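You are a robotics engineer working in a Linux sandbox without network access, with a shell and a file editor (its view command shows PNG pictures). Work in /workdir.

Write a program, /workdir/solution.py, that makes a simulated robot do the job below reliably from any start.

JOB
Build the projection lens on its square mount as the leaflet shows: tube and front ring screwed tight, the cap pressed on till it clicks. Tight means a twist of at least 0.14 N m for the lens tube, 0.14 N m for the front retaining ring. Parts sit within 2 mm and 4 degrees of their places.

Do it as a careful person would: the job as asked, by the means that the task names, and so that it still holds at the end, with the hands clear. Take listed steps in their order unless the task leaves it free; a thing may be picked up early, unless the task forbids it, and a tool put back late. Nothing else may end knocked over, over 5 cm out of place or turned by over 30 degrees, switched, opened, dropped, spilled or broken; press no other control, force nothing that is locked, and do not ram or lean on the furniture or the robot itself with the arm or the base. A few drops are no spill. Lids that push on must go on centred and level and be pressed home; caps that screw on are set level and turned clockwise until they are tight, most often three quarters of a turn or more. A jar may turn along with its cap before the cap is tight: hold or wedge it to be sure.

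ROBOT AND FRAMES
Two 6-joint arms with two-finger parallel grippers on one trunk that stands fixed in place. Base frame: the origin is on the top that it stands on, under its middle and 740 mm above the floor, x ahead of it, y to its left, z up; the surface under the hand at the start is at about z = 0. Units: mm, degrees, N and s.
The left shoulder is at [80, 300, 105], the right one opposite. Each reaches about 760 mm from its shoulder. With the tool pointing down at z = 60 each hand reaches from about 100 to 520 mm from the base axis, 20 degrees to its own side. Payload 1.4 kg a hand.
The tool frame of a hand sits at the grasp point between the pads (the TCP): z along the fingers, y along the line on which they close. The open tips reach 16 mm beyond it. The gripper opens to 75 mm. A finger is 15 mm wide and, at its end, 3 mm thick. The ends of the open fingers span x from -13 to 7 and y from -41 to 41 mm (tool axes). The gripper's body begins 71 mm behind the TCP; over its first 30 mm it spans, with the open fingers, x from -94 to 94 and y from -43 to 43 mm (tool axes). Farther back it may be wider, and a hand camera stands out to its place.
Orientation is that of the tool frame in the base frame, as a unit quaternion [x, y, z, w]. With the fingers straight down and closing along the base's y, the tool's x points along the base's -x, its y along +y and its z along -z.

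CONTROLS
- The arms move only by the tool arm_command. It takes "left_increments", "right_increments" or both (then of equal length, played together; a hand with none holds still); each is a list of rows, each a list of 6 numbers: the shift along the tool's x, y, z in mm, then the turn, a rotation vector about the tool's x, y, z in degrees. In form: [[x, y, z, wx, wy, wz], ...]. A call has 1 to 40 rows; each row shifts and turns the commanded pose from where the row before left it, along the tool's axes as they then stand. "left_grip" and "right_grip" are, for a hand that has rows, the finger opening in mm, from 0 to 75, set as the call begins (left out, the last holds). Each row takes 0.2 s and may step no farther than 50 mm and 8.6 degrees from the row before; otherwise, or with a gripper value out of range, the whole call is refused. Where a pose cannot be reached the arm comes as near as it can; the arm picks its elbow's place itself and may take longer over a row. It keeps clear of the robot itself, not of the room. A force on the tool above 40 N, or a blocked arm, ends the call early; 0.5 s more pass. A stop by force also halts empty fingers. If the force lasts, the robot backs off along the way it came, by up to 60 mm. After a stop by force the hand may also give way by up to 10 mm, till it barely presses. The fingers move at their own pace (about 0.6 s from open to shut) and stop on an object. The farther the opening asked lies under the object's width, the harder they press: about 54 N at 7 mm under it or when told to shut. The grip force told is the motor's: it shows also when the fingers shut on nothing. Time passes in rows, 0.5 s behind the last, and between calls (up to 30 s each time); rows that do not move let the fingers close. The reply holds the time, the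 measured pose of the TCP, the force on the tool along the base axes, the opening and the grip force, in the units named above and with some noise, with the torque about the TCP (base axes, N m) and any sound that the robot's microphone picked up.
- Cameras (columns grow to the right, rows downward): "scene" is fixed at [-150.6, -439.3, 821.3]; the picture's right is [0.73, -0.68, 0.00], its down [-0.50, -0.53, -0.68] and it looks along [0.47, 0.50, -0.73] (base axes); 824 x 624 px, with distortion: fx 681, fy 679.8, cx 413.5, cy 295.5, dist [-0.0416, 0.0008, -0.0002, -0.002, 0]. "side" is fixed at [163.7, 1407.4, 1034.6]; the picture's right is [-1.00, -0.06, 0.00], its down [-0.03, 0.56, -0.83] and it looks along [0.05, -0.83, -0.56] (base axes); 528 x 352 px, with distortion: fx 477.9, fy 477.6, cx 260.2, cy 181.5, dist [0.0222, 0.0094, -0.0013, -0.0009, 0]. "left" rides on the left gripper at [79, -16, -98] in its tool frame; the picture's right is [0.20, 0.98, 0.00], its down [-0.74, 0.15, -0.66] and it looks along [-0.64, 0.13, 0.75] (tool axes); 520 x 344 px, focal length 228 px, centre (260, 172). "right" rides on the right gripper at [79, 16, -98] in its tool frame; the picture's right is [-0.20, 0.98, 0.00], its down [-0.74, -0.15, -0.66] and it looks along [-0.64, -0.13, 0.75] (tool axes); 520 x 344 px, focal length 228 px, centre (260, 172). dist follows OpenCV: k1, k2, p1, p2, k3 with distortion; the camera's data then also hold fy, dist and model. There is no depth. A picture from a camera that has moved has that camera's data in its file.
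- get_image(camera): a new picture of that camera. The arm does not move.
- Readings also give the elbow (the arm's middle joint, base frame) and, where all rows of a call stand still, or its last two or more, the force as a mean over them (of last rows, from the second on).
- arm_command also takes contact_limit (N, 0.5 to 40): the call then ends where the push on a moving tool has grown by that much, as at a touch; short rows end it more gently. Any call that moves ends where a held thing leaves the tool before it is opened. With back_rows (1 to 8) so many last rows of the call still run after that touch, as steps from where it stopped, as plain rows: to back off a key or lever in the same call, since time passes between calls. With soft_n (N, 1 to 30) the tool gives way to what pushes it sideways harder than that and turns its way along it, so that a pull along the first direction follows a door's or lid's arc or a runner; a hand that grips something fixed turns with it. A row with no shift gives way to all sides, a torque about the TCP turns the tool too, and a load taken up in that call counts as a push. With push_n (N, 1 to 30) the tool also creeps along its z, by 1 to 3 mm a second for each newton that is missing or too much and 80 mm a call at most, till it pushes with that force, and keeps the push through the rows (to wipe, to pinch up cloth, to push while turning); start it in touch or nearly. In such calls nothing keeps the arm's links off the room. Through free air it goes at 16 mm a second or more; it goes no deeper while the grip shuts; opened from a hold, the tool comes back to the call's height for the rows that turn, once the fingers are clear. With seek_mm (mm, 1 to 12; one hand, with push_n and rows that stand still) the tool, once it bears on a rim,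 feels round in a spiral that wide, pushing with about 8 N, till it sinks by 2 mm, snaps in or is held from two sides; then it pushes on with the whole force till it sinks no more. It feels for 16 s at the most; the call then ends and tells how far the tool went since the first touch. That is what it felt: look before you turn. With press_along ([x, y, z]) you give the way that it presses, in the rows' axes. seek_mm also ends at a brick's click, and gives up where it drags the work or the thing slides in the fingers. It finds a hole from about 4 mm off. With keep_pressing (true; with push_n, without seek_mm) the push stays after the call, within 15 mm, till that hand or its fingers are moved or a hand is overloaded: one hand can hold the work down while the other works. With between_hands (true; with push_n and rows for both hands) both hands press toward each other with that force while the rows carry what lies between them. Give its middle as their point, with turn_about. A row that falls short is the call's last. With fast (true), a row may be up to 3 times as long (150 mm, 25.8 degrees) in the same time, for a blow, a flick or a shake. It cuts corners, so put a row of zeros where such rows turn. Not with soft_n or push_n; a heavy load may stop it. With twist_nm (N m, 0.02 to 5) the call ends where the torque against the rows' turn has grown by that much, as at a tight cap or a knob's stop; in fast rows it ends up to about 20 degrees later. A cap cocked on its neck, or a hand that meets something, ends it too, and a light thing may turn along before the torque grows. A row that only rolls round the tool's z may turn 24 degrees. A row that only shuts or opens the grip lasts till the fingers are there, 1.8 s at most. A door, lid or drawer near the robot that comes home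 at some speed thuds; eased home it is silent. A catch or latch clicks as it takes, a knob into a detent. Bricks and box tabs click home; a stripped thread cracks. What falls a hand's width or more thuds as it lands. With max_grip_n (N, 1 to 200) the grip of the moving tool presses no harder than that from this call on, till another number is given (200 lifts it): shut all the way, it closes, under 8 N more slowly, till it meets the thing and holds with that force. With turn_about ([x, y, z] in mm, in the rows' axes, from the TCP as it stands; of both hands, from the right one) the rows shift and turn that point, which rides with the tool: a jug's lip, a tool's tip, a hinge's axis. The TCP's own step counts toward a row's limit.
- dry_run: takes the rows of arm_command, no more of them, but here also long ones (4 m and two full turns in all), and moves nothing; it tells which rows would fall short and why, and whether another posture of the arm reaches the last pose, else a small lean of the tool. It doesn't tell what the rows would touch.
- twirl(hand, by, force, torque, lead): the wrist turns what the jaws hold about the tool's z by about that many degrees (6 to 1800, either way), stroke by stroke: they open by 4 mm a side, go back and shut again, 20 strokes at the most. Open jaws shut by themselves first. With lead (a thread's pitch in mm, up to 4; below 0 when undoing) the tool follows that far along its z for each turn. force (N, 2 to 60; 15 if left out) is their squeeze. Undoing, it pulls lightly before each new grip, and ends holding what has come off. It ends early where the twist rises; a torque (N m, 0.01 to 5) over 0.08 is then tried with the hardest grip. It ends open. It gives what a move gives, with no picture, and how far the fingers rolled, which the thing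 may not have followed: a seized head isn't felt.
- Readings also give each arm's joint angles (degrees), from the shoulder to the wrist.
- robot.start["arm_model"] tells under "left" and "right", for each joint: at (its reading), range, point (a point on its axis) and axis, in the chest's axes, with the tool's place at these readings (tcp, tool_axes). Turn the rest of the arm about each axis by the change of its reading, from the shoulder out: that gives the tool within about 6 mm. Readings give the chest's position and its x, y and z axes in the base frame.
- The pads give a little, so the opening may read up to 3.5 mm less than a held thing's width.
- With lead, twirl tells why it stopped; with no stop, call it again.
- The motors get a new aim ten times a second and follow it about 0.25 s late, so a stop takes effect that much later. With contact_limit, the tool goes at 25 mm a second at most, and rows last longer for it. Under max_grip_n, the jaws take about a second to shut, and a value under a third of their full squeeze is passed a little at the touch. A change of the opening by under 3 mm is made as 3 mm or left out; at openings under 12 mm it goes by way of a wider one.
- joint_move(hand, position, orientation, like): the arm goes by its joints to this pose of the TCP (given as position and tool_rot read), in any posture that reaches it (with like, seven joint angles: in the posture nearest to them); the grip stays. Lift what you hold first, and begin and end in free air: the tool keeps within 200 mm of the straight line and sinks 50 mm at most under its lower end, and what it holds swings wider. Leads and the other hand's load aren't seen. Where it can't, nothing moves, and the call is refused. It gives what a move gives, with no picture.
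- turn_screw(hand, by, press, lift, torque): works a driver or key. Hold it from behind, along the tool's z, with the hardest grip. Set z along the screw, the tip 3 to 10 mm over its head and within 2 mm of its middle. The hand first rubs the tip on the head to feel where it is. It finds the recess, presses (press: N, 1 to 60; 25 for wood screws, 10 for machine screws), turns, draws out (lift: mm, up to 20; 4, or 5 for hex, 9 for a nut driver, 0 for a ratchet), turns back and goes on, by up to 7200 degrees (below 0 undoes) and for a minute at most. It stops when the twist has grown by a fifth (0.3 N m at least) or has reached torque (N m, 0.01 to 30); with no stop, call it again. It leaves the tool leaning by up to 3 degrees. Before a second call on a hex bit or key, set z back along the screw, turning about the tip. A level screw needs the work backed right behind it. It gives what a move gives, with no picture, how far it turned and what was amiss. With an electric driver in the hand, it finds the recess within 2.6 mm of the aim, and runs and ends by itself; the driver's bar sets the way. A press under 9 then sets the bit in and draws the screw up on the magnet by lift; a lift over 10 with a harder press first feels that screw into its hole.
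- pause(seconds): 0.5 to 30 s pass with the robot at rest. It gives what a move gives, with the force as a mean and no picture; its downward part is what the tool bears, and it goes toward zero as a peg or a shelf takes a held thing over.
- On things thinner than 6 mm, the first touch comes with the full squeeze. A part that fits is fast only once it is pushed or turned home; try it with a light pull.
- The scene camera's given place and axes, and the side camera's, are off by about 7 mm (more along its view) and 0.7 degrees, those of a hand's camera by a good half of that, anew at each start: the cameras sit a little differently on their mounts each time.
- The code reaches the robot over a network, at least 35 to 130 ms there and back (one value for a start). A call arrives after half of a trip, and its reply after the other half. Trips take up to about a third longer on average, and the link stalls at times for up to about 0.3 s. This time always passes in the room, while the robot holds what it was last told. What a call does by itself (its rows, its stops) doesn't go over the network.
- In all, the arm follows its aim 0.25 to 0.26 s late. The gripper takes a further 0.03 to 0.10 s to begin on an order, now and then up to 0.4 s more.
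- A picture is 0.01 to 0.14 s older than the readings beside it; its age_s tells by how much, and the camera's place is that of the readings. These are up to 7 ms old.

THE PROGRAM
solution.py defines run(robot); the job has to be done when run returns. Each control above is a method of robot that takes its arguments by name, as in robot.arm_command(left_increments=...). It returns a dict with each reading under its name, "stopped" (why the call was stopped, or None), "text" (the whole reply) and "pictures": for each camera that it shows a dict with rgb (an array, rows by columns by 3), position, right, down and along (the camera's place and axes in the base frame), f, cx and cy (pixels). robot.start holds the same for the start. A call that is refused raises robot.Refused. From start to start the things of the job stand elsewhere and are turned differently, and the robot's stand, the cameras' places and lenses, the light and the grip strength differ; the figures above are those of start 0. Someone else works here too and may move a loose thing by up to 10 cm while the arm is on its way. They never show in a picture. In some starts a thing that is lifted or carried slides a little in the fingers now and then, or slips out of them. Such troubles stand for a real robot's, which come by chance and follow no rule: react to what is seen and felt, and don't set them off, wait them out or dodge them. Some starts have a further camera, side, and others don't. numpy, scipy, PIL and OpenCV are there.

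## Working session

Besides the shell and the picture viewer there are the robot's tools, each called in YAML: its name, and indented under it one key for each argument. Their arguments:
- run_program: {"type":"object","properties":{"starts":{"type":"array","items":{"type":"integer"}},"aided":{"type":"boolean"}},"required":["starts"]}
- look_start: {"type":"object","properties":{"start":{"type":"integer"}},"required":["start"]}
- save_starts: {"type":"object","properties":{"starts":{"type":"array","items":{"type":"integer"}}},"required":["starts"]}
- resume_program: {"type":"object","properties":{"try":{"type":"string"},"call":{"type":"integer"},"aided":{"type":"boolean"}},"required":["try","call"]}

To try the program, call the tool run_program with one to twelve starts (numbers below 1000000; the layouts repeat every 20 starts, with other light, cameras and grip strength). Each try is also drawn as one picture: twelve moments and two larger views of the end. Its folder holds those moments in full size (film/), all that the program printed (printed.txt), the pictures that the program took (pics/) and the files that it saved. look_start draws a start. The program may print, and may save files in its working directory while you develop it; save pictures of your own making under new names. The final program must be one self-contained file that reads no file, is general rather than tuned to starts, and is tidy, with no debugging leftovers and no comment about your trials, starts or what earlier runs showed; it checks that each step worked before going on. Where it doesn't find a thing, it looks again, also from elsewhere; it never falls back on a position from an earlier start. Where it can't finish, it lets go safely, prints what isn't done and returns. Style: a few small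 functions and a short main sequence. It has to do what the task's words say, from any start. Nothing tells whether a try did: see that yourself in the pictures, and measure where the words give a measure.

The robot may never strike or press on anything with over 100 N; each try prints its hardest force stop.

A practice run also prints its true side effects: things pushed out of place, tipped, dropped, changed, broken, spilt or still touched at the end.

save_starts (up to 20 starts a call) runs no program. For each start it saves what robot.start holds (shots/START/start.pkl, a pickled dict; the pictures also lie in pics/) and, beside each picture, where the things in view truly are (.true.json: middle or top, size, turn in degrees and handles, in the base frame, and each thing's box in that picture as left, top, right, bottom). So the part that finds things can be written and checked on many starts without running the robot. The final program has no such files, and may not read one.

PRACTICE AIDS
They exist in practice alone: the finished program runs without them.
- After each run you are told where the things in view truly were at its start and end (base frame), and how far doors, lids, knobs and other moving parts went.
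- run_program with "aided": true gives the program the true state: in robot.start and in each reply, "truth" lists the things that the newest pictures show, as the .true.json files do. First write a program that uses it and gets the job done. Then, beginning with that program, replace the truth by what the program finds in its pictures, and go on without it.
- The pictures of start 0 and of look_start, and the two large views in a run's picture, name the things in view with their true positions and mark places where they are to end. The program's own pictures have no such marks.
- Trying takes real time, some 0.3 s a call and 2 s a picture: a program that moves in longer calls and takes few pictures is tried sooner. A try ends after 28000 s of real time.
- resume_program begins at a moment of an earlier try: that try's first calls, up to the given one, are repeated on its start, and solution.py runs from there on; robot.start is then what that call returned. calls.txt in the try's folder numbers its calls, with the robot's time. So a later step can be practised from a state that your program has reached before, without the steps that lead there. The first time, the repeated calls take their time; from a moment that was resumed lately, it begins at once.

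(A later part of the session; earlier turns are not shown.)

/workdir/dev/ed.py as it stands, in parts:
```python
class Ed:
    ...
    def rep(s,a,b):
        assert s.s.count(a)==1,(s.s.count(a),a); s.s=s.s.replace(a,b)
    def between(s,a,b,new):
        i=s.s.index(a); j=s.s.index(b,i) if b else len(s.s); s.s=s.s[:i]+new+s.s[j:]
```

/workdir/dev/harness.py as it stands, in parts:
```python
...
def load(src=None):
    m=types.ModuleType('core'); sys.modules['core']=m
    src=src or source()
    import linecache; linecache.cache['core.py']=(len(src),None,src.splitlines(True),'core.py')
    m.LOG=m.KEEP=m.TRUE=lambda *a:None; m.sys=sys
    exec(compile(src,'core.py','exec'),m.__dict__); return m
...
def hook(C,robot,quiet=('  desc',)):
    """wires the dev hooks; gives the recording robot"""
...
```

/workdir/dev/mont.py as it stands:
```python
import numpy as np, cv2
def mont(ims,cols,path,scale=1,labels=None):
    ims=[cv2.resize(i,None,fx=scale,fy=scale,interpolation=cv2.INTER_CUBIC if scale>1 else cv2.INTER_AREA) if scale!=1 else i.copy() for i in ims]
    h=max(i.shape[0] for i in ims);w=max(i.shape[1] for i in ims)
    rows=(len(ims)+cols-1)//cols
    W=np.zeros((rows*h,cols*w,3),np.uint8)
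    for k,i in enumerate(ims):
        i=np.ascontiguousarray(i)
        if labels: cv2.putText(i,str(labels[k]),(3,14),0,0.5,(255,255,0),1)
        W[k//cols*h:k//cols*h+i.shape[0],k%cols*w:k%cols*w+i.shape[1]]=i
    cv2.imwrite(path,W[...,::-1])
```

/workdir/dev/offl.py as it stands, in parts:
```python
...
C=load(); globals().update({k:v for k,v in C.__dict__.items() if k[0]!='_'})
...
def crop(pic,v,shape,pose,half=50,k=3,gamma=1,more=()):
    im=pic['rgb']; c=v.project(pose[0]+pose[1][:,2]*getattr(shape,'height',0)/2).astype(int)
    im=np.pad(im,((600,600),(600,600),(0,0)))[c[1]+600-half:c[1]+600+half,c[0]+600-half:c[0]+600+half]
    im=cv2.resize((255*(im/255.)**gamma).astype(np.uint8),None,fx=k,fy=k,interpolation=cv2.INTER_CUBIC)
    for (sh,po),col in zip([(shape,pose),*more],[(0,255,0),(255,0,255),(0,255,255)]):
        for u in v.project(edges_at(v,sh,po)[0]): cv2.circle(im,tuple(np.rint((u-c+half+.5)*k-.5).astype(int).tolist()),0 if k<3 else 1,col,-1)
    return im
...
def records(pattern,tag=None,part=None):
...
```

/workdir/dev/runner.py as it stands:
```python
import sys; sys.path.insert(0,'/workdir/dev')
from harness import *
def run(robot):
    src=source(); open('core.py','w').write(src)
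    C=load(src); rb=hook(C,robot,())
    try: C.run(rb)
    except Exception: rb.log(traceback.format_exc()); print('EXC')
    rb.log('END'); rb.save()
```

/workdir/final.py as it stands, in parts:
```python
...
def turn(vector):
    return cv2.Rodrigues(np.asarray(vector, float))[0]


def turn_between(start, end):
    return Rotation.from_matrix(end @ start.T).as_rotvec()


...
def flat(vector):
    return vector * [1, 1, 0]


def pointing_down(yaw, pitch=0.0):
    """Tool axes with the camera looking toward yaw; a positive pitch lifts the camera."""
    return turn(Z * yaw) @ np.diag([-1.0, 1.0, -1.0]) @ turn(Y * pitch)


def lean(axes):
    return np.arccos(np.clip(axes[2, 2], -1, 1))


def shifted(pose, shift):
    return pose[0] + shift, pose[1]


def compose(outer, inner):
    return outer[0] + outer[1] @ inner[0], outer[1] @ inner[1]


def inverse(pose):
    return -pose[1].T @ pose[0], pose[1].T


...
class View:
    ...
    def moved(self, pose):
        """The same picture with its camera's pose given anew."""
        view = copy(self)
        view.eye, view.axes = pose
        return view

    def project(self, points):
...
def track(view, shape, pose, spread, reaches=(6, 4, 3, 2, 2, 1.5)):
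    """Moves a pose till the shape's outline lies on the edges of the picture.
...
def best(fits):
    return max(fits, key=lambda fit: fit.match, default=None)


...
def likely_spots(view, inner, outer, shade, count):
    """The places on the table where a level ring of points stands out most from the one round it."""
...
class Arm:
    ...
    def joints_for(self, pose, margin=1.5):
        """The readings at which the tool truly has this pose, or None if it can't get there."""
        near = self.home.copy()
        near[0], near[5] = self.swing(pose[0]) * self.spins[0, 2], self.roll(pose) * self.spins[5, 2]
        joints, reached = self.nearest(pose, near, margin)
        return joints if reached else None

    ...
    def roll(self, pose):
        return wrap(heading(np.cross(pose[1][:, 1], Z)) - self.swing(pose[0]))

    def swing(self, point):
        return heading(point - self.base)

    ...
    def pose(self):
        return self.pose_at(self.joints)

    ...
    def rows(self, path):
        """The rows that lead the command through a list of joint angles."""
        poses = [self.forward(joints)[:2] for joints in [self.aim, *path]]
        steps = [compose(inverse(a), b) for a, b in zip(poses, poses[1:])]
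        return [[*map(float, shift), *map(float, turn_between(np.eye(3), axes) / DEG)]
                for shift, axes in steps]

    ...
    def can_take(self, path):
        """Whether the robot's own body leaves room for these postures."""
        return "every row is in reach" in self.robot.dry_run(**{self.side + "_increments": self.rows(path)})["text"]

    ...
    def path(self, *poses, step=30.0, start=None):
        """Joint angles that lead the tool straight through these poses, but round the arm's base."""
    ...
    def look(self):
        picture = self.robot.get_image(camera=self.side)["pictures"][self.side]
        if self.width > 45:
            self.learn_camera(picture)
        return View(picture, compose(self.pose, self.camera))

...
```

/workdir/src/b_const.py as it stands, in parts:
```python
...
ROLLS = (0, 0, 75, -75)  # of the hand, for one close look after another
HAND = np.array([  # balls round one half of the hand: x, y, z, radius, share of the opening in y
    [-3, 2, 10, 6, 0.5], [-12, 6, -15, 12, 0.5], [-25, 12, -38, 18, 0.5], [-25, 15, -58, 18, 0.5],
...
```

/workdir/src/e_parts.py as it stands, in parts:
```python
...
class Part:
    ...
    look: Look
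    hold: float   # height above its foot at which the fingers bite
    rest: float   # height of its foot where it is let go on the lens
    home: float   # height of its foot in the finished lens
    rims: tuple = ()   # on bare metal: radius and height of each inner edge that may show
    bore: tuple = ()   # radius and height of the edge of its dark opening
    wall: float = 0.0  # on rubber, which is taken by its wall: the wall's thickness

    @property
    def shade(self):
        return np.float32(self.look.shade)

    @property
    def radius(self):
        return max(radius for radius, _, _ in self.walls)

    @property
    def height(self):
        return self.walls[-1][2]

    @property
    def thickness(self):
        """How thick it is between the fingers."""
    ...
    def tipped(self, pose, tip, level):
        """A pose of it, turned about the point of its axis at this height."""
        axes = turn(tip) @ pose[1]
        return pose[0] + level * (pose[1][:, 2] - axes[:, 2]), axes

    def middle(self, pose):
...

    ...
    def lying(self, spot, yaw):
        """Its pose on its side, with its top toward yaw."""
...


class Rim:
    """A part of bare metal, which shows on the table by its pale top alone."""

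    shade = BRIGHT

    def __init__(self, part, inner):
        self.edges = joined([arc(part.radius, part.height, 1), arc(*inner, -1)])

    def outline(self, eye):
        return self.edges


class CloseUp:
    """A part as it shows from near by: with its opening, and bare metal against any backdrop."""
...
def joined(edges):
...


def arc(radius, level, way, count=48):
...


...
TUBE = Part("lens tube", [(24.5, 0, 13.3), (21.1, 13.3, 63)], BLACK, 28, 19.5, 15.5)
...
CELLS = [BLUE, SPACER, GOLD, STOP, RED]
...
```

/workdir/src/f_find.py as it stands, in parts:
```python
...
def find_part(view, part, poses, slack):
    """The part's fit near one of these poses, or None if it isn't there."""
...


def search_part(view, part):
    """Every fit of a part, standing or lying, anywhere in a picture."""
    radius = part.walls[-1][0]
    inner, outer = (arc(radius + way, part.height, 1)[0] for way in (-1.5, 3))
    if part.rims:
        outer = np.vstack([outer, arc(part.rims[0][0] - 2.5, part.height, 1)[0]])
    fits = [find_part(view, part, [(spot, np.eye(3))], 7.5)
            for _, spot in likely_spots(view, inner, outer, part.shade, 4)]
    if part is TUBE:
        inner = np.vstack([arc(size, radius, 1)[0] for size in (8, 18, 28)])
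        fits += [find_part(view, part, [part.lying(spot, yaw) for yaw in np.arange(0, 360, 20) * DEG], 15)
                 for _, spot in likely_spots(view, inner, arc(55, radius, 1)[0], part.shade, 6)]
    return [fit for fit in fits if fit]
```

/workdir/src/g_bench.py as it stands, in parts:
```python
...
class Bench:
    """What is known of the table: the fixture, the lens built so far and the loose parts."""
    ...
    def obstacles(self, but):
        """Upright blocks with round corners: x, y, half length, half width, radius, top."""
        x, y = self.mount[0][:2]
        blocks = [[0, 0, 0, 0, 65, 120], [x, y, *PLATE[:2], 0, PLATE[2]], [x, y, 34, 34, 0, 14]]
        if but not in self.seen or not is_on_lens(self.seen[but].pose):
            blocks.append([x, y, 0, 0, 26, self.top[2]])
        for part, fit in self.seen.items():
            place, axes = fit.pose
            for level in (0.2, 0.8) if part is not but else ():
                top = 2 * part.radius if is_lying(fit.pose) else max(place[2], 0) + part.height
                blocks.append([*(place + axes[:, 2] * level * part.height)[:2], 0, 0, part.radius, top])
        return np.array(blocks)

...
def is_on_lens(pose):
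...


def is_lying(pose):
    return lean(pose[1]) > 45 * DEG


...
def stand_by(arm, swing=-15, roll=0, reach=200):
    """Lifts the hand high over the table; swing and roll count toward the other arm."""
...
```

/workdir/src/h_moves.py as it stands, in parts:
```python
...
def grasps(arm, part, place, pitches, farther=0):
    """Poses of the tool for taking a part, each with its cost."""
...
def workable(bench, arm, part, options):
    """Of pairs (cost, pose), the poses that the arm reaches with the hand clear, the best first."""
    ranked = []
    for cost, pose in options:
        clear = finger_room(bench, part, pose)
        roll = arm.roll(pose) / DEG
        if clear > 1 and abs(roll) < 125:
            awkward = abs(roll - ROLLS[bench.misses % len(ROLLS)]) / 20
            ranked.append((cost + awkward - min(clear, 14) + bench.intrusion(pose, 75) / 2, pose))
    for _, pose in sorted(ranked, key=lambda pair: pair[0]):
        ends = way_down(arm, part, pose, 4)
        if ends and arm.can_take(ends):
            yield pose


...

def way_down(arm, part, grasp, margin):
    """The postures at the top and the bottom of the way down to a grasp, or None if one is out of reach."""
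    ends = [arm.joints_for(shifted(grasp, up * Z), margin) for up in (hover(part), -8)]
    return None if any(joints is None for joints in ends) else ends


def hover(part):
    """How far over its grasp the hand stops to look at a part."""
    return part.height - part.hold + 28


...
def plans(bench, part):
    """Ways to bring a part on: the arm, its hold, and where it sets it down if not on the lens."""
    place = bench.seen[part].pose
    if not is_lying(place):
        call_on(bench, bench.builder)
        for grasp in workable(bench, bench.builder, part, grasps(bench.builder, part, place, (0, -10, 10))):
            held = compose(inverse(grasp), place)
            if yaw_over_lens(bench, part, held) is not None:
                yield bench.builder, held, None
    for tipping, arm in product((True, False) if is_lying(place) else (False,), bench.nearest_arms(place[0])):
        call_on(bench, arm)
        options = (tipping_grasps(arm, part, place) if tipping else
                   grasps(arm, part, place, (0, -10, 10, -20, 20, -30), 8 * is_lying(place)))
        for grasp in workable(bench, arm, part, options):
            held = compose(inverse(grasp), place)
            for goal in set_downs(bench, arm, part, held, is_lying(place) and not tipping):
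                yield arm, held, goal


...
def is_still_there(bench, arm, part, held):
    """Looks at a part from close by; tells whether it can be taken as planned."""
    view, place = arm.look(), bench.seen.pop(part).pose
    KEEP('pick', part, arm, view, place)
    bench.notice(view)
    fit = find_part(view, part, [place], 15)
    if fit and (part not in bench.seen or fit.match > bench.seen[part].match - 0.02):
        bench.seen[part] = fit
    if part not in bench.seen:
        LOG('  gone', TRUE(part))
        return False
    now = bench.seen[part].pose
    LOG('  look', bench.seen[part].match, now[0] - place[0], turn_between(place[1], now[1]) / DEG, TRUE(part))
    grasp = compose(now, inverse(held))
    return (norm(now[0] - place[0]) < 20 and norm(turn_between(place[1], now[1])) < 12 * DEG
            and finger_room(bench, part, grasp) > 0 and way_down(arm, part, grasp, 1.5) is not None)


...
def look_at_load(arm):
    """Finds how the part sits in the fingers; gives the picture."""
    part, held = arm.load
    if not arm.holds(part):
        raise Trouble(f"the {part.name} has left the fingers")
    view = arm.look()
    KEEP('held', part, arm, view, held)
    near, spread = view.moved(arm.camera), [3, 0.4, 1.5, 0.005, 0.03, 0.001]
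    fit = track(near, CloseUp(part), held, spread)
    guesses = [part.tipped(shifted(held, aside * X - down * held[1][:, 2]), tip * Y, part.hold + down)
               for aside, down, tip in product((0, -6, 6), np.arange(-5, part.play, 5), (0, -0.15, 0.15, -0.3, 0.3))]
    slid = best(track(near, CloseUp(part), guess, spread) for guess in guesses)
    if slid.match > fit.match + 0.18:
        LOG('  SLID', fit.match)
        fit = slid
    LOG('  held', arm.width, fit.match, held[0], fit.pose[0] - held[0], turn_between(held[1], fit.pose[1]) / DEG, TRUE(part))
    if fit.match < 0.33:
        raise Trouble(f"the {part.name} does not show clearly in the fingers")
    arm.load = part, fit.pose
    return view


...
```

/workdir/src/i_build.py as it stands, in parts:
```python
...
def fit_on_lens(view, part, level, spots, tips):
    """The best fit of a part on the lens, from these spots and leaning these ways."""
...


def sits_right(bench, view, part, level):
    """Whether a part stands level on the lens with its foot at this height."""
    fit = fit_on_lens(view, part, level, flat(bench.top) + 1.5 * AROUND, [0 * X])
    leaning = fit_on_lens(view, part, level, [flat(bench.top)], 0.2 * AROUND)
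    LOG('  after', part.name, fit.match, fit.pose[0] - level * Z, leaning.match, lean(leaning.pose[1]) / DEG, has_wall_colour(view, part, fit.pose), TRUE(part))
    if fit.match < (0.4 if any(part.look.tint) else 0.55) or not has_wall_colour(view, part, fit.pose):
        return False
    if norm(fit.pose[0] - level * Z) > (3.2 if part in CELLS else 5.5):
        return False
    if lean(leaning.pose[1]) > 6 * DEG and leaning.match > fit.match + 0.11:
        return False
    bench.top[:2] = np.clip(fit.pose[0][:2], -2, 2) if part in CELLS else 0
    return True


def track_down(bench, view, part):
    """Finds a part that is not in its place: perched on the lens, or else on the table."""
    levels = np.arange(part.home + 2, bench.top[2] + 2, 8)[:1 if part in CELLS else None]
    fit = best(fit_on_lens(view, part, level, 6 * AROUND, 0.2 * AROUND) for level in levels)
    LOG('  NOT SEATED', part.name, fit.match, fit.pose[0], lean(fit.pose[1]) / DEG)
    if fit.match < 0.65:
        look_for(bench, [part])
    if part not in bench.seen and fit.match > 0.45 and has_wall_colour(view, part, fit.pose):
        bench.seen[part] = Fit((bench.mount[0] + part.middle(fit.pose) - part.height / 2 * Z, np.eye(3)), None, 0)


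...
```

View /tmp/m.png

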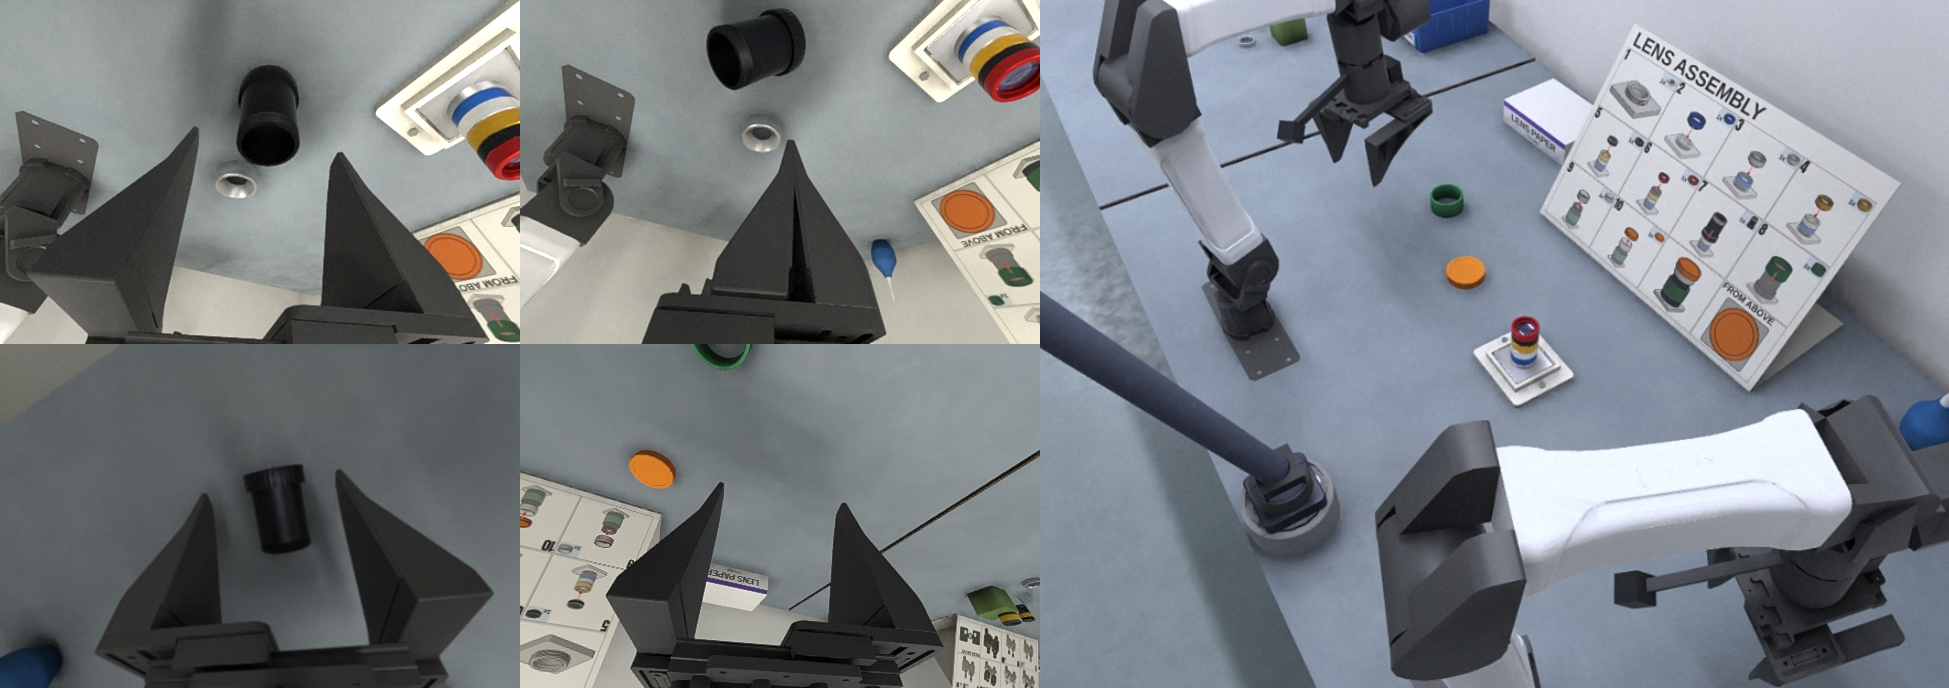

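```bash
cd /workdir && grep -H 'plan front' runs/0[23]*_start{3,23,43,63}/log.txt | cut -c1-170; grep -v -e desc runs/033_start63/log.txt | awk -F'[][ ]' '$2>=385 && $2<1013' | cut -c1-200 | head; grep -n -m1 -B3 -A3 '^41[0-9] .*dry' runs/033_start63/calls.txt; awk '$1>400 && $1<1013{print $4}' runs/033_start63/calls.txt | uniq -c | awk '$1>3'; cat > /tmp/a.py <<'E'
import sys; sys.path.insert(0,'/workdir/dev')
from offl import *
s=3
class R: start=pickle.load(open(f'/workdir/shots/{s}/start.pkl','rb'))
B=Bench(R); B.mount=(np.array([280,-160,0.]),np.eye(3)); B.top[2]=78.5
A=B.arms[1]; C.Arm.can_take=lambda s,p:True
print(A.base, A.points)
for xy in ((143,-340),(147,-343),(139,-336)):
    place=(np.array([*xy,0.]),np.eye(3)); B.seen[FRONT]=Fit(place,None,1)
    W=list(workable(B,A,FRONT,grasps(A,FRONT,place,(0,-10,10,-20,20,-30))))
    print(xy,len(W))
    for g in W[:5]: print('  ',A.roll(g)/DEG,np.arcsin(g[1][2,0])/DEG,np.degrees(A.joints_for(g)))
E
python3 /tmp/a.py
```

```text
runs/025_start3/log.txt:[536 p73 804s] plan front retaining ring right [ 147.38 -331.33   -0.33] False roll -28.78 lean 20.0 [ 283.56 -407.04   21.28]
runs/025_start3/log.txt:[559 p74 847s] plan front retaining ring right [ 279.81 -404.99    1.18] False roll -0.0 lean 0.0 None
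runs/031_start43/log.txt:[510 p72 774s] plan front retaining ring right [ 133.43 -324.15   -0.95] False roll -28.55 lean 20.0 [ 283.63 -406.94   21.27]
runs/031_start43/log.txt:[537 p73 822s] plan front retaining ring right [ 280.61 -405.18    0.18] False roll 0.0 lean 0.0 None
[390 p77 724s] STOPPED stopped in row 4 (right hand): the torque grew by the amount asked; the commanded pose is now the measured one
[390 p77 724s] TEXT ['stopped in row 4 (right hand): the torque grew by the amount asked; the commanded pose is now the measured one']
[391 p77 725s]    step 76.53 0.24
[392 p77 726s]    step 74.53 0.5
[392 p77 726s]   stroke 1086.73 0.5 40.9 [ 0.75 -0.52  1.88]
[395 p77 729s]   travel right 124 [ 262.04 -186.67  124.5 ]
[397 p78 732s]   after lens tube 0.95 [ 0.81  0.21 -0.89] 0.96 0.51 True T[ 0.   0.  15.5] 0 -60.0
[398 p78 732s] plan ribbed grip ring right [249.89  41.09   1.91] False roll 3.36 lean 0.0 None
[398 p78 732s]   travel right 100 [269.96  29.93  67.91]
[402 p79 745s]   look 0.86 [-3.19 -2.32  4.12] [-0.   -0.04  0.05] T[-19. 225.   0.] 0 -60.0
      9 arm_command
     13 arm_command
    126 dry_run
    126 dry_run
    126 dry_run
    126 dry_run
[  60.  -299.9    0. ] [[  60.  -299.9   64.1]
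 [  80.  -299.7  105. ]
 [ 197.1 -298.7  341.6]
 [ 448.8 -296.5  357.6]
 [ 485.8 -296.2  282.3]
 [ 445.1 -296.2  248.4]]
(143, -340) 84
   0.0 0.0 [-25.78 -28.14 149.33  58.82  90.    -0.  ]
   -15.000000000000009 0.0 [-30.61 -28.44 149.47  58.97  90.    10.17]
   15.000000000000009 0.0 [-20.95 -28.45 149.47  58.98  90.   -10.17]
   -30.000000000000018 0.0 [-35.37 -29.35 149.9   59.45  90.    20.41]
   29.99999999999999 0.0 [-16.2  -29.35 149.9   59.46  90.   -20.42]
(147, -343) 84
   0.0 0.0 [-26.35 -26.7  148.62  58.09  90.    -0.  ]
   -15.000000000000009 0.0 [-31.01 -27.   148.77  58.24  90.    10.34]
   15.000000000000009 0.0 [-21.68 -27.01 148.77  58.24  90.   -10.34]
   -30.000000000000018 0.0 [-35.59 -27.91 149.21  58.69  90.    20.76]
   29.99999999999999 0.0 [-17.11 -27.91 149.22  58.7   90.   -20.76]
(139, -336) 82
   0.0 0.0 [-24.55 -29.73 150.08  59.66  90.     0.  ]
   -15.000000000000009 0.0 [-29.58 -30.03 150.21  59.82  90.     9.97]
   15.000000000000009 0.0 [-19.52 -30.04 150.21  59.82  90.    -9.97]
   -30.000000000000018 0.0 [-34.54 -30.93 150.62  60.32  90.    20.01]
   29.99999999999999 0.0 [-14.57 -30.94 150.62  60.32  90.   -20.02]
```

```bash
cd /workdir && cat > solution.py <<'E'
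import sys; sys.path.insert(0,'/workdir/dev')
from harness import *
def run(robot):
    C=load(); rb=hook(C,robot,()); globals().update({k:v for k,v in C.__dict__.items() if k[0]!='_' and k!='run'})
    B=Bench(rb); A=B.arms[1]; stand_by(A); texts={}
    for r in (92,75,110):
      spot=A.base+turn(Z*-26*DEG)@X*r; print('r',r)
      for pitch in (-30,-20,0,10,20,30,40):
        o=''
        for roll in (0,30,60,90):
            axes=pointing_down(A.swing(spot)+roll*DEG,pitch*DEG); g=(spot+10*Z-axes@BITE,axes)
            for up in (38,0,-8):
                j=A.joints_for(shifted(g,up*Z),4)
                if j is None: o+='-'; continue
                t=robot.dry_run(right_increments=A.rows([j]))['text']
                ok='every row is in reach' in t; o+='Y' if ok else 'n'
                if not ok: texts[len(texts)%3]=t
            o+=' '
        print(pitch,o)
    print(texts)
E
```

```text
(no output)
```

run_program:
  starts: [63]
  aided: true

```text
start 63: the program ran to its end; ended at 21 s after 242 calls; force stops 0; side effects: none; picture: runs/034_start63/film.png
truly, at the start (base frame, mm): blue lens cell middle [166.0, -73.0, 8.0], turned -117.0 degrees; spacer ring middle [322.0, -402.0, 8.0], turned 7.0 degrees; gold lens cell middle [398.0, -67.0, 9.0], turned -15.0 degrees; aperture stop middle [290.0, -310.0, 7.0], turned 173.0 degrees; red lens cell middle [401.0, 214.0, 7.0], turned 29.0 degrees; ribbed grip ring middle [261.0, 65.0, 13.0], turned -60.0 degrees; lens tube middle [314.0, -520.0, 23.0], turned 91.0 degrees; front retaining ring middle [143.0, -340.0, 10.0], turned -91.0 degrees; orange dust cap middle [328.0, -42.0, 6.0], turned -78.0 degrees; lens leaflet middle [572.0, -190.0, 133.0], turned -89.0 degrees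; square lens mount middle [280.0, -160.0, 16.0], turned -90.0 degrees; sealed lens paper pack middle [610.0, 230.0, 23.0], turned -85.0 degrees; dust blower middle [615.0, -510.0, 66.0], turned -90.0 degrees; rework bin middle [610.0, 620.0, 38.0], turned -90.0 degrees
truly, at the end (base frame, mm): blue lens cell middle [166.0, -73.0, 8.0], turned -117.0 degrees; spacer ring middle [322.0, -402.0, 8.0], turned 7.0 degrees; gold lens cell middle [398.0, -67.0, 9.0], turned -15.0 degrees; aperture stop middle [290.0, -310.0, 7.0], turned 173.0 degrees; red lens cell middle [401.0, 214.0, 7.0], turned 29.0 degrees; ribbed grip ring middle [261.0, 65.0, 13.0], turned -60.0 degrees; lens tube middle [314.0, -520.0, 23.0], turned 91.0 degrees; front retaining ring middle [143.0, -340.0, 10.0], turned -91.0 degrees; orange dust cap middle [328.0, -42.0, 6.0], turned -78.0 degrees; sealed lens paper pack middle [610.0, 230.0, 23.0], turned -85.0 degrees; square lens mount middle [280.0, -160.0, 16.0], turned -90.0 degrees; lens leaflet middle [572.0, -190.0, 133.0], turned -89.0 degrees; rework bin middle [610.0, 620.0, 38.0], turned -90.0 degrees; dust blower middle [615.0, -510.0, 66.0], turned -90.0 degrees
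r 92
-30 nnn nnn nnn --- 
-20 nnn nnn nnn nnn 
0 nnn nnn nnn nnn 
10 nnn nnn nnn nnn 
20 nnn nnn nnn nnn 
30 Ynn Ynn Ynn nnn 
40 YYY YYY Ynn nnn 
r 75
-30 nnn nnn -nn --- 
-20 nnn nnn nnn -nn 
0 nnn nnn nnn nnn 
10 nnn nnn nnn nnn 
20 nnn nnn nnn nnn 
30 nnn nnn nnn nnn 
40 Ynn nnn nnn nnn 
r 110
-30 nnn nnn nnn --- 
-20 nnn nnn nnn nnn 
0 nnn nnn nnn nnn 
10 nnn nnn YYY nnn 
20 Ynn Ynn YYY nnn 
30 YYY YYY YYY nnY 
40 YYY YYY YYY nYY 
{0: "right hand would fall short: row 1 (row 1: the arm would meet the robot's body; short by 5.0 mm and 4.0 degrees; no clear posture reaches the last pose from here; it does with the tool turned by [-13.0, 7.0, 0.0] degrees about the base axes)", 1: "right hand would fall short: row 1 (row 1: the arm would meet the robot's body; short by 98.0 mm and 16.0 degrees; no clear posture reaches the last pose from here)", 2: "right hand would fall short: row 1 (row 1: the arm would meet the robot's body; short by 104.0 mm and 17.0 degrees; no clear posture reaches the last pose from here)"}
```

```bash
cd /workdir && cp dev/runner.py solution.py; grep -v -e desc runs/033_start62/log.txt | awk -F'[][ ]' '$2>=150 && $2<=215' | cut -c1-170 | head -16; grep -e desc runs/033_start62/log.txt | awk -F'[][ ]' '$2>=150 && $2<=172' | cut -c1-170; grep -v -e desc runs/033_start60/log.txt | awk -F'[][ ]' '$2>=575 && $2<=605' | cut -c1-190; grep -h '  grip' runs/03[123]*/log.txt | awk '{gsub(/[\[\]]/," "); x=$(NF-2);y=$(NF-1);z=$NF; if (x*x+y*y>9 || z>2 || z<-4) print}'
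```

```text
[153 p56 254s]   height 0.05 [-0.27  0.47  0.41]
[154 p57 254s]   down T[ 0.  0. 30.] 0 -110.0
[156 p57 256s]   travel right 100 [ 240.17 -169.76   88.5 ]
[158 p58 258s]   after spacer ring 0.83 [ 0.53  0.18 -0.61] 0.85 3.99 True T[ 0.  0. 30.] 0 -110.0
[161 p58 261s] plan gold lens cell left [207.8  207.78   0.87] False roll -0.0 lean 0.0 [205.   20.   25.5]
[161 p58 261s]   travel left 100 [207.8  207.79  57.87]
[165 p59 274s]   look 0.95 [-2.18  2.81 -0.19] [ 0.01 -0.    0.06] T[-32.  376.    0.5] 0 113.0
[168 p59 282s] TEXT ["left hand out of reach, approached as far as the arm can: row 1 (row 1: the arm would meet the robot's body; short by 4.0 mm and 0.0 degrees)"]
[169 p59 283s] TEXT ["left hand out of reach, approached as far as the arm can: row 1 (row 1: the arm would meet the robot's body; short by 12.0 mm and 1.0 degrees)"]
[170 p59 284s] TEXT ["left hand out of reach, approached as far as the arm can: row 1 (row 1: the arm would meet the robot's body; short by 18.0 mm and 1.0 degrees)"]
[171 p59 288s]   grip 0.0 [ 1.15 -0.96  8.46]
[171 p59 288s] TROUBLE the fingers did not close on the gold lens cell
[172 p60 288s]     T[-32.  376.    0.5] 0 113.0
[177 p60 296s]   travel right 100 [ 240.17 -169.76  101.5 ]
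[179 p61 298s]   after gold lens cell 0.24 [ 1.99 -2.3  -0.23] 0.26 19.82 False T[-32.  376.    0.5] 0 113.0
[179 p61 298s]   NOT SEATED gold lens cell 0.3 [-4.19 -5.1  44.51] 22.63
[150 p56 251s]   desc -1.6 [0.03 0.24 0.91] [ 0.22 -0.24  0.08] [ 1.8 -0.4  1.6]
[151 p56 252s]   desc -4.6 [0.05 0.24 0.55] [ 0.36 -0.31  0.08] [3.4 0.9 3.5]
[152 p56 253s]   desc -7.6 [0.26 0.65 0.05] [ 0.37 -0.31  0.08] [2.7 1.  6.6]
[167 p59 281s]   desc 9.68 [ 2.69 -1.86 13.12] [-0.36 -0.67  0.01] [0.  0.8 3.2]
[168 p59 282s]   desc 3.12 [ 1.56 -0.87  9.94] [-0.33 -0.56  0.12] [ 0.7 -1.6  1.5]
[169 p59 283s]   desc -1.88 [ 1.46 -0.86  9.94] [-0.19 -0.48  0.12] [-0.8 -0.7  1.4]
[170 p59 284s]   desc -6.88 [ 1.46 -0.86  9.94] [-0.19 -0.48  0.12] [ 0.  -1.   2.3]
[576 p119 1038s]   look 0.91 [-0.31  2.4   4.19] [-0.03  0.01  0.05] T[ 50. -97.   0.] 0 -85.0
[582 p119 1049s]   grip 48.1 [ 0.13  0.66 -2.24]
[583 p119 1050s]   travel left 127 [327.49  30.46 117.08]
[586 p120 1059s]   SLID 0.31
[586 p120 1059s]   held 47.1 0.69 [ 1.22 -0.02 19.66] [ 0.28  0.05 12.97] [ -0.01 -16.69   0.  ] T[ 1.  0. 83.] 1 -111.0
[586 p120 1059s]   travel left 139 [332.81  32.64 120.72]
[589 p121 1068s]   held 47.1 0.51 [ 1.5   0.02 32.63] [-0.21 -0.03  0.3 ] [ 0.02  0.5  -0.  ] T[ 1.  4. 91.] 15 -22.0
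[589 p121 1068s]   plate 0.74 [-0.99 -0.25 -0.77] seen [-0.41  1.18 89.27] yaw 90.0
[597 p121 1076s]   height -3.47 [ 0.22 -0.4  -2.57]
[598 p122 1076s]   down T[ 2.  3. 78.] 4 -18.0
[600 p122 1078s]   travel left 100 [329.01  28.9  138.  ]
[602 p123 1082s]   after front retaining ring 0.75 [2.49 3.19 1.03] 0.91 4.59 True T[ 2.  3. 77.] 3 -18.0
[602 p123 1082s]   travel left 136 [329.01  28.9  123.  ]
 167 p45 308s    grip 33.2  -0.18 -0.67 -4.51 
 593 p194 1071s    grip 33.1  -0.57  3.22 -2.65 
 56 p22 100s    grip 33.2   0.2   0.42 -4.62 
 423 p65 795s    grip 47.1  -0.59 -0.31  4.59 
 158 p40 304s    grip 33.1   0.91 -0.55  2.81 
 185 p45 349s    grip 33.0  -1.26  0.01  3.75 
 434 p72 835s    grip 46.8  -3.49  6.62  4.64 
 181 p52 322s    grip 33.3  -0.3   0.12 -4.36 
 514 p86 1032s    grip 53.9  -0.25  0.37  3.28 
 96 p42 174s    grip 33.2  -1.22 -2.63 -4.7  
 134 p50 227s    grip 33.3  -0.97  0.67 -4.47 
 171 p59 288s    grip 0.0   1.15 -0.96  8.46 
 252 p67 414s    grip 33.2  -0.26 -1.19 -4.86 
```

```bash
cd /workdir && cat > /tmp/a.py <<'E'
import sys; sys.path.insert(0,'/workdir/dev')
from offl import *
D=[d for d in records('033_start60','held',FRONT)]+[d for d in records('032_start5[24]','held',FRONT)][::2]+[d for d in records('031_start42','held',FRONT)][:1]
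ims=[]
for d in D:
    near=d['view'].moved(d['camera']); held=d['extra']
    # pose from the truth
    tool=d['pose']; print(d['run'],d['n'],d['foot'],d['tilt'],compose(tool,held)[0]-d['mount'][0])
    a=crop(d['pic'],near,FRONT,held,half=60,k=3); 
    c=near.project(held[0]+held[1][:,2]*10).astype(int); b=cv2.resize(d['pic']['rgb'][c[1]-60:c[1]+60,c[0]-60:c[0]+60],None,fx=3,fy=3,interpolation=cv2.INTER_CUBIC)
    ims.append(np.vstack([b,a]))
cv2.imwrite('/tmp/m.png',np.hstack(ims)[...,::-1])
E
python3 /tmp/a.py
```

```text
033/60 586 [ 1.  0. 83.] 1 [ 0.31  0.65 94.13]
033/60 589 [ 1.  4. 91.] 15 [-1.21  0.69 88.83]
032/52 417 [  0.  -1. 100.] 1 [ -0.33  -0.66 101.37]
032/54 475 [ 2.  2. 96.] 1 [ 0.67 -0.59 96.67]
031/42 436 [ 1.  0. 96.] 0 [ 0.2   0.33 96.67]
```

View /tmp/m.png

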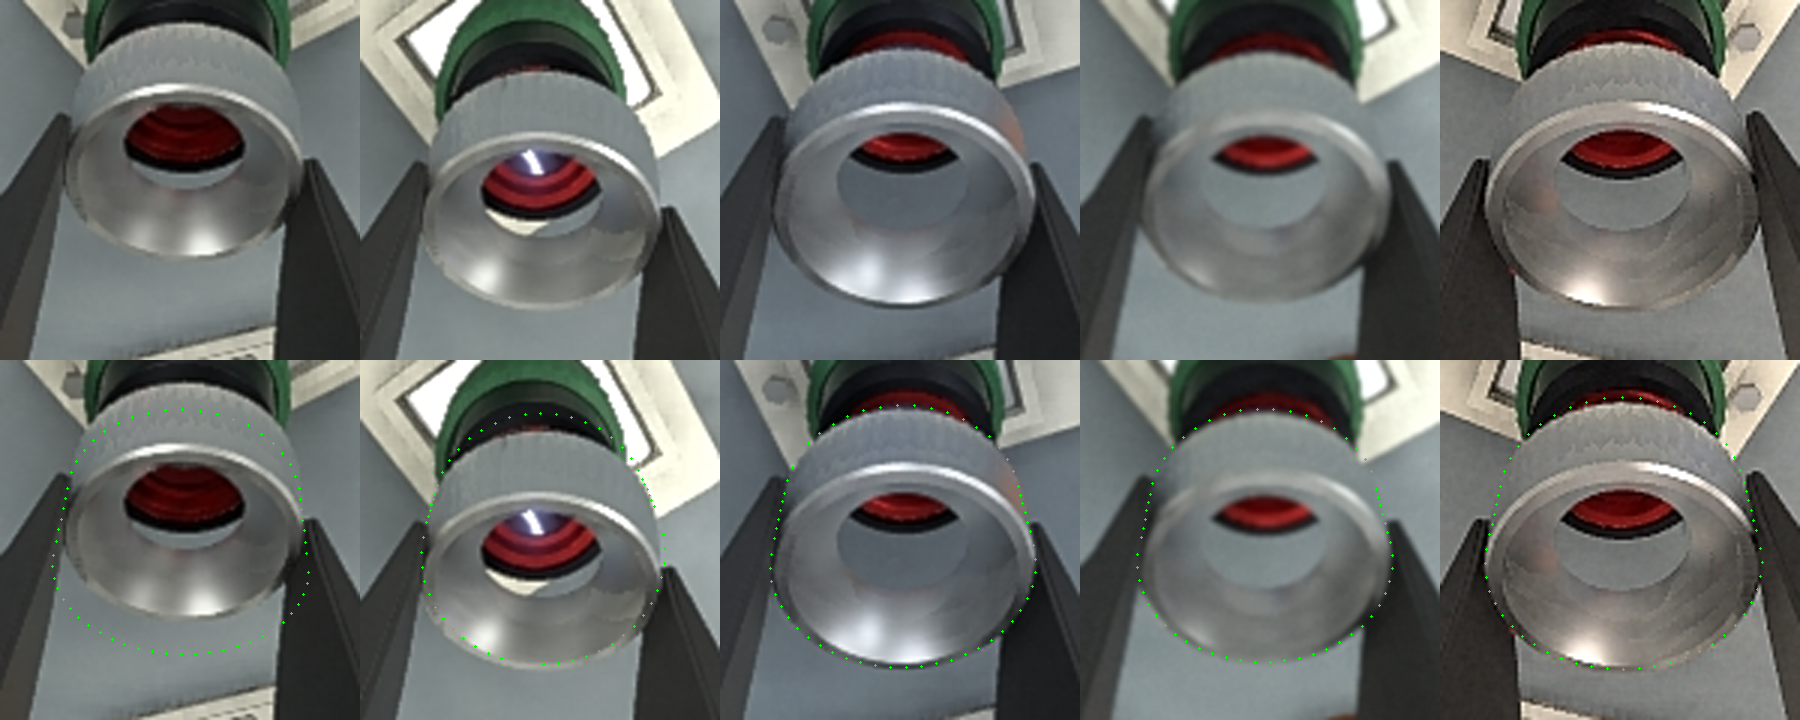

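```bash
cd /workdir && cat > /tmp/a.py <<'E'
import sys; sys.path.insert(0,'/workdir/dev')
from offl import *
from multiprocessing import Pool
import dataclasses
D=[d for pat in ('02[5-9]*','03*') for d in records(pat,'held',FRONT) if 'foot' in d]
class CU(CloseUp):
    def __init__(s,part,extra): CloseUp.__init__(s,part); s.extra=extra
    def outline(s,eye): return joined([s.part.outline(eye),*[arc(*e,-1) for e in s.extra]])
VAR=[(),((12.4,9.3),),((21.15,20),),((21.15,20),(12.4,9.3))]
def f(i):
    d=D[i]; part=d['P']; held=d['extra']; near=d['view'].moved(d['camera']); spread=[3,.4,1.5,.005,.03,.001]; out=[]
    for ex in VAR:
        sh=CU(part,ex); fit=track(near,sh,held,spread)
        G=[track(near,sh,part.tipped(shifted(held,x*X-z*held[1][:,2]),tip*Y,part.hold+z),spread) for x,z,tip in product((0,-6,6),np.arange(-5,part.play,5),(0,-.15,.15,-.3,.3))]
        row=lambda g:(g.match,norm(turn_between(held[1],g.pose[1])),compose(d['pose'],g.pose)[0][2]-d['foot'][2],lean(compose(d['pose'],g.pose)[1])/DEG-d['tilt'])
        out.append(np.array([row(g) for g in [fit]+G]))
    return d['run'],d['n'],out
cv2.setNumThreads(0)
with Pool(2) as p: R=p.map(f,range(len(D)))
pickle.dump(R,open('/tmp/held.pkl','wb'))
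for v in range(4):
    print('variant',VAR[v],'match',np.percentile([r[2][v][0,0] for r in R],[0,5,50]),'dz',np.percentile([r[2][v][0,2] for r in R],[2,50,95]),'tilt',np.percentile([abs(r[2][v][0,3]) for r in R],[50,95]))
    for pen in (0,.4):
        gains=[]
        for run,n,o in R:
            a=o[v]; s=a[1:,0]-pen*a[1:,1]; k=1+s.argmax(); g=s.max()-a[0,0]
            if run=='033/60': print('   ',pen,n,'gain %.2f'%g,a[k])
            else: gains.append(g)
        print('   ',pen,'false gains',np.sort(gains)[-4:])
E
OMP_NUM_THREADS=1 timeout 570 python3 /tmp/a.py
```

```text
variant () match [0.31 0.44 0.57] dz [-3.96  0.24  1.39] tilt [0.8  2.62]
    0 586 gain 0.38 [ 0.69  0.29 -1.7  15.28]
    0 589 gain 0.12 [ 0.63  0.33 -0.68  4.08]
    0 false gains [0.15 0.15 0.15 0.17]
    0.4 586 gain 0.27 [0.6  0.05 1.13 2.54]
    0.4 589 gain 0.04 [ 0.63  0.2  -0.48 -3.35]
    0.4 false gains [0.13 0.13 0.15 0.15]
variant ((12.4, 9.3),) match [0.23 0.46 0.56] dz [-3.17  0.76  1.9 ] tilt [1.42 3.23]
    0 586 gain 0.46 [0.69 0.02 0.11 0.62]
    0 589 gain 0.26 [ 0.69  0.31 -0.15  2.9 ]
    0 false gains [0.09 0.11 0.12 0.12]
    0.4 586 gain 0.45 [0.69 0.02 0.11 0.62]
    0.4 589 gain 0.14 [ 0.69  0.31 -0.15  2.9 ]
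    0.4 false gains [0.08 0.08 0.08 0.12]
variant ((21.15, 20),) match [0.37 0.45 0.57] dz [-0.3   1.48  2.42] tilt [1.5  3.92]
    0 586 gain 0.27 [ 0.64  0.01  2.14 -0.87]
    0 589 gain 0.22 [0.68 0.29 1.44 1.5 ]
    0 false gains [0.19 0.23 0.26 0.28]
    0.4 586 gain 0.27 [ 0.64  0.01  2.14 -0.87]
    0.4 589 gain 0.10 [0.68 0.29 1.44 1.5 ]
    0.4 false gains [0.18 0.22 0.25 0.27]
variant ((21.15, 20), (12.4, 9.3)) match [0.21 0.41 0.56] dz [-0.31  1.42  2.45] tilt [1.4 3.6]
    0 586 gain 0.36 [0.56 0.02 1.23 0.29]
    0 589 gain 0.28 [0.61 0.27 1.45 0.79]
    0 false gains [0.2  0.22 0.23 0.24]
    0.4 586 gain 0.35 [0.56 0.02 1.23 0.29]
    0.4 589 gain 0.17 [0.61 0.27 1.45 0.79]
    0.4 false gains [0.19 0.21 0.23 0.23]
```

```bash
cd /workdir && cat > /tmp/a.py <<'E'
import sys; sys.path.insert(0,'/workdir/dev')
from offl import *
D=[d for pat in ('02[5-9]*','03*') for d in records(pat,'held',FRONT) if 'foot' in d and d['run']!='033/60']
spread=[3,.4,1.5,.005,.03,.001]
for bore in ((),(12.4,9.3),(12.4,8.5),(12.4,10),(12.8,9.3),(12.0,9.3),(12.4,7.7)):
    FRONT.bore=bore; R=[]
    for d in D:
        g=track(d['view'].moved(d['camera']),CloseUp(FRONT),d['extra'],spread)
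        R.append((g.match,*(g.pose[0]-d['extra'][0]),turn_between(d['extra'][1],g.pose[1])[1]/DEG))
    print(bore,np.mean(R,0),np.std(R,0),np.min(R,0)[0])
A=[d for pat in ('02[89]*','03*') for d in records(pat,'after',FRONT) if 'foot' in d]
class B: top=np.array([0,0,92.])
for bore in ((),(12.4,9.3)):
    FRONT.bore=bore; pos=[];neg=[]
    for d in A:
        v=d['view'].moved(compose(inverse(d['extra']),d['eye'])); on=norm(d['foot'][:2])<6
        level=76 if not on or d['foot'][2]>74.5 else 72
        fit=fit_on_lens(v,FRONT,level,1.5*AROUND,[0*X]); le=fit_on_lens(v,FRONT,level,[0*X],.2*AROUND)
        (pos if on else neg).append((fit.match,le.match-fit.match if lean(le.pose[1])>6*DEG else 0,norm(fit.pose[0]-level*Z),sits_right(B,v,FRONT,level)))
    print(bore,len(pos),np.percentile(np.array(pos,float),[0,5,50,100],axis=0),len(neg),np.max(neg,0))
E
OMP_NUM_THREADS=1 timeout 570 python3 /tmp/a.py
```

```text
() [ 0.58 -0.24  0.04  0.51  0.66] [0.08 0.65 0.27 0.78 1.1 ] 0.3982732892036438
(12.4, 9.3) [ 0.57  0.21 -0.   -0.11  2.01] [0.08 0.66 0.23 0.74 1.01] 0.4111349880695343
(12.4, 8.5) [ 0.52  0.09  0.   -0.37  1.31] [0.09 0.67 0.22 0.77 1.53] 0.34085214138031006
(12.4, 10) [ 0.55 -0.1   0.02  0.7   1.7 ] [0.06 0.64 0.26 0.8  1.2 ] 0.4044756591320038
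(12.8, 9.3) [ 0.51  0.   -0.04  0.37  2.67] [0.08 0.68 0.26 0.94 1.45] 0.3317430019378662
(12.0, 9.3) [0.55 0.   0.06 0.05 0.89] [0.07 0.66 0.23 0.87 1.09] 0.4035298526287079
(12.4, 7.7) [ 0.49 -0.47  0.05  0.04  0.38] [0.09 0.97 0.32 1.14 1.97] 0.30790355801582336
() 78 [[ 0.68 -0.03  0.28  1.  ]
 [ 0.72  0.    0.54  1.  ]
 [ 0.81  0.    0.95  1.  ]
 [ 0.91  0.09  4.18  1.  ]] 28 [0.37 0.1  4.62 0.  ]
(12.4, 9.3) 78 [[0.7  0.   0.21 0.  ]
 [0.73 0.   0.45 1.  ]
 [0.81 0.   0.96 1.  ]
 [0.92 0.12 4.08 1.  ]] 28 [0.42 0.09 3.16 0.  ]
```

```bash
cd /workdir && cat > /tmp/e.py <<'E'
import sys; sys.path.insert(0,'/workdir/dev')
from ed import Ed
with Ed('h_moves.py') as e:
    e.rep('''    slid = best(track(near, CloseUp(part), guess, spread) for guess in guesses)
''','''    slid = max((track(near, CloseUp(part), guess, spread) for guess in guesses),
               key=lambda fit: fit.match - 0.4 * norm(turn_between(held[1], fit.pose[1])))
''')
    e.rep('''(0, -10, 10, -20, 20, -30)''','''(0, -10, 10, -20, 20, -30, 30, 34, 38)''')
    e.rep('''        ends = way_down(arm, part, pose, 4)
        if ends and arm.can_take(ends):
''','''        if can_come_down(arm, part, pose, 4):
''')
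    e.between('def way_down(','def hover(','''def can_come_down(arm, part, grasp, margin):
    """Whether the arm reaches all the way down to a grasp, with a margin in degrees at each joint."""
    ends = [arm.joints_for(shifted(grasp, up * Z), margin) for up in (hover(part), -4 - margin)]
    return all(joints is not None for joints in ends) and arm.can_take(ends)


''')
    e.rep('''way_down(arm, part, grasp, 1.5) is not None)''','''can_come_down(arm, part, grasp, 1.5))''')
with Ed('g_bench.py') as e:
    e.rep('''        blocks = [[0, 0, 0, 0, 65, 120], [x, y,''','''        blocks = [*TRUNK, [x, y,''')
    e.rep('''                top = 2 * part.radius if is_lying(fit.pose) else max(place[2], 0) + part.height
''','''                top = (place[2] * is_on_lens(fit.pose) + part.height * abs(axes[2, 2])
                       + 2 * part.radius * norm(axes[:2, 2]))
''')
    e.rep('''lean(pose[1]) > 45 * DEG''','''lean(pose[1]) > 30 * DEG''')
with Ed('b_const.py') as e:
    e.rep('''HAND = np.array(''','''TRUNK = [[0, 0, 0, 0, 65, 120], [0, 0, 0, 0, 35, 900]]  # the robot's own foot and pole, as obstacles
HAND = np.array(''')
with Ed('e_parts.py') as e:
    e.rep('''

class Rim:''','''
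    def teetering(self, spot, yaw):
        """Its pose balanced on the rim of its foot, leaning toward yaw."""
        tip = np.arctan2(self.radius, 0.45 * self.height)
        axes = turn(Z * yaw) @ turn(Y * tip)
        return spot + Z * self.radius * np.sin(tip) - flat(axes[:, 2]) * self.height / 2, axes


class Rim:''')
    e.rep('''    @property
    def radius(self):''','''    @property
    def fair_match(self):
        """The least match that tells it on the lens; a grey part is more easily mistaken."""
        return 0.4 if any(self.look.tint) else 0.55

    @property
    def radius(self):''')
with Ed('f_find.py') as e:
    e.rep('''    """Every fit of a part, standing or lying, anywhere in a picture."""''','''    """Every fit of a part, standing or tipped over, anywhere in a picture."""''')
    e.rep('''        fits += [find_part(view, part, [part.lying(spot, yaw) for yaw in np.arange(0, 360, 20) * DEG], 15)
                 for _, spot in likely_spots(view, inner, arc(55, radius, 1)[0], part.shade, 6)]''',
'''        spots = likely_spots(view, inner, arc(55, radius, 1)[0], part.shade, 6)
        fits += [find_part(view, part, [rest(spot, yaw) for yaw in np.arange(0, 360, 20) * DEG], 15)
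                 for (_, spot), rest in product(spots, (part.lying, part.teetering))]''')
with Ed('i_build.py') as e:
    e.rep('''fit.match < (0.4 if any(part.look.tint) else 0.55) or''','''fit.match < part.fair_match or''')
    e.rep('''fit.match > 0.45 and''','''fit.match > part.fair_match + 0.04 and''')
E
python3 /tmp/e.py; cat > /tmp/a.py <<'E'
import sys; sys.path.insert(0,'/workdir/dev')
from offl import *
from multiprocessing import Pool
D=[d for pat in ('03[123]*',) for tag in ('pick','trouble') for d in records(pat,tag) if TUBE.name in d['truth'] and d['P'] in CELLS+[TUBE]]
D=[d for d in D if d['part']==TUBE.name or np.random.rand()<.35]
def f(i):
    d=D[i]; T=d['truth']; t=T[TUBE.name]; c=np.array(t['centre'])-flat(np.array(T['square lens mount']['centre']))+d['mount'][0]
    t0=time.time(); F=search_part(d['view'],TUBE); t0=time.time()-t0
    return d['run'],d['n'],d['tag'],t['tilt'],t0,[(round(x.match,2),round(lean(x.pose[1])/DEG),round(norm(flat(TUBE.middle(x.pose)-c)))) for x in sorted(F,key=lambda x:-x.match) if x.match>.6]
cv2.setNumThreads(0)
with Pool(2) as p: R=p.map(f,range(len(D)))
print(len(R),np.mean([r[4] for r in R]),'found',sum(1 for r in R if r[5] and r[5][0][0]>.68))
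for r in R:
    F=r[5]
    if r[3]==41 or any(x[1]==41 and x[0]>max(.66,F[0][0]-.08) for x in F): print(r[:4],F[:4])
E
OMP_NUM_THREADS=1 timeout 570 python3 /tmp/a.py
```

```text
186 1.2954620469001032 found 70
('033/31', 297, 'trouble', 41) [(0.94, 41, 2)]
('033/31', 580, 'trouble', 41) []
('033/31', 862, 'trouble', 41) []
('033/31', 1144, 'trouble', 41) []
('033/31', 1218, 'trouble', 41) []
('033/31', 1501, 'trouble', 41) []
('033/31', 1783, 'trouble', 41) []
('033/31', 2065, 'trouble', 41) []
```

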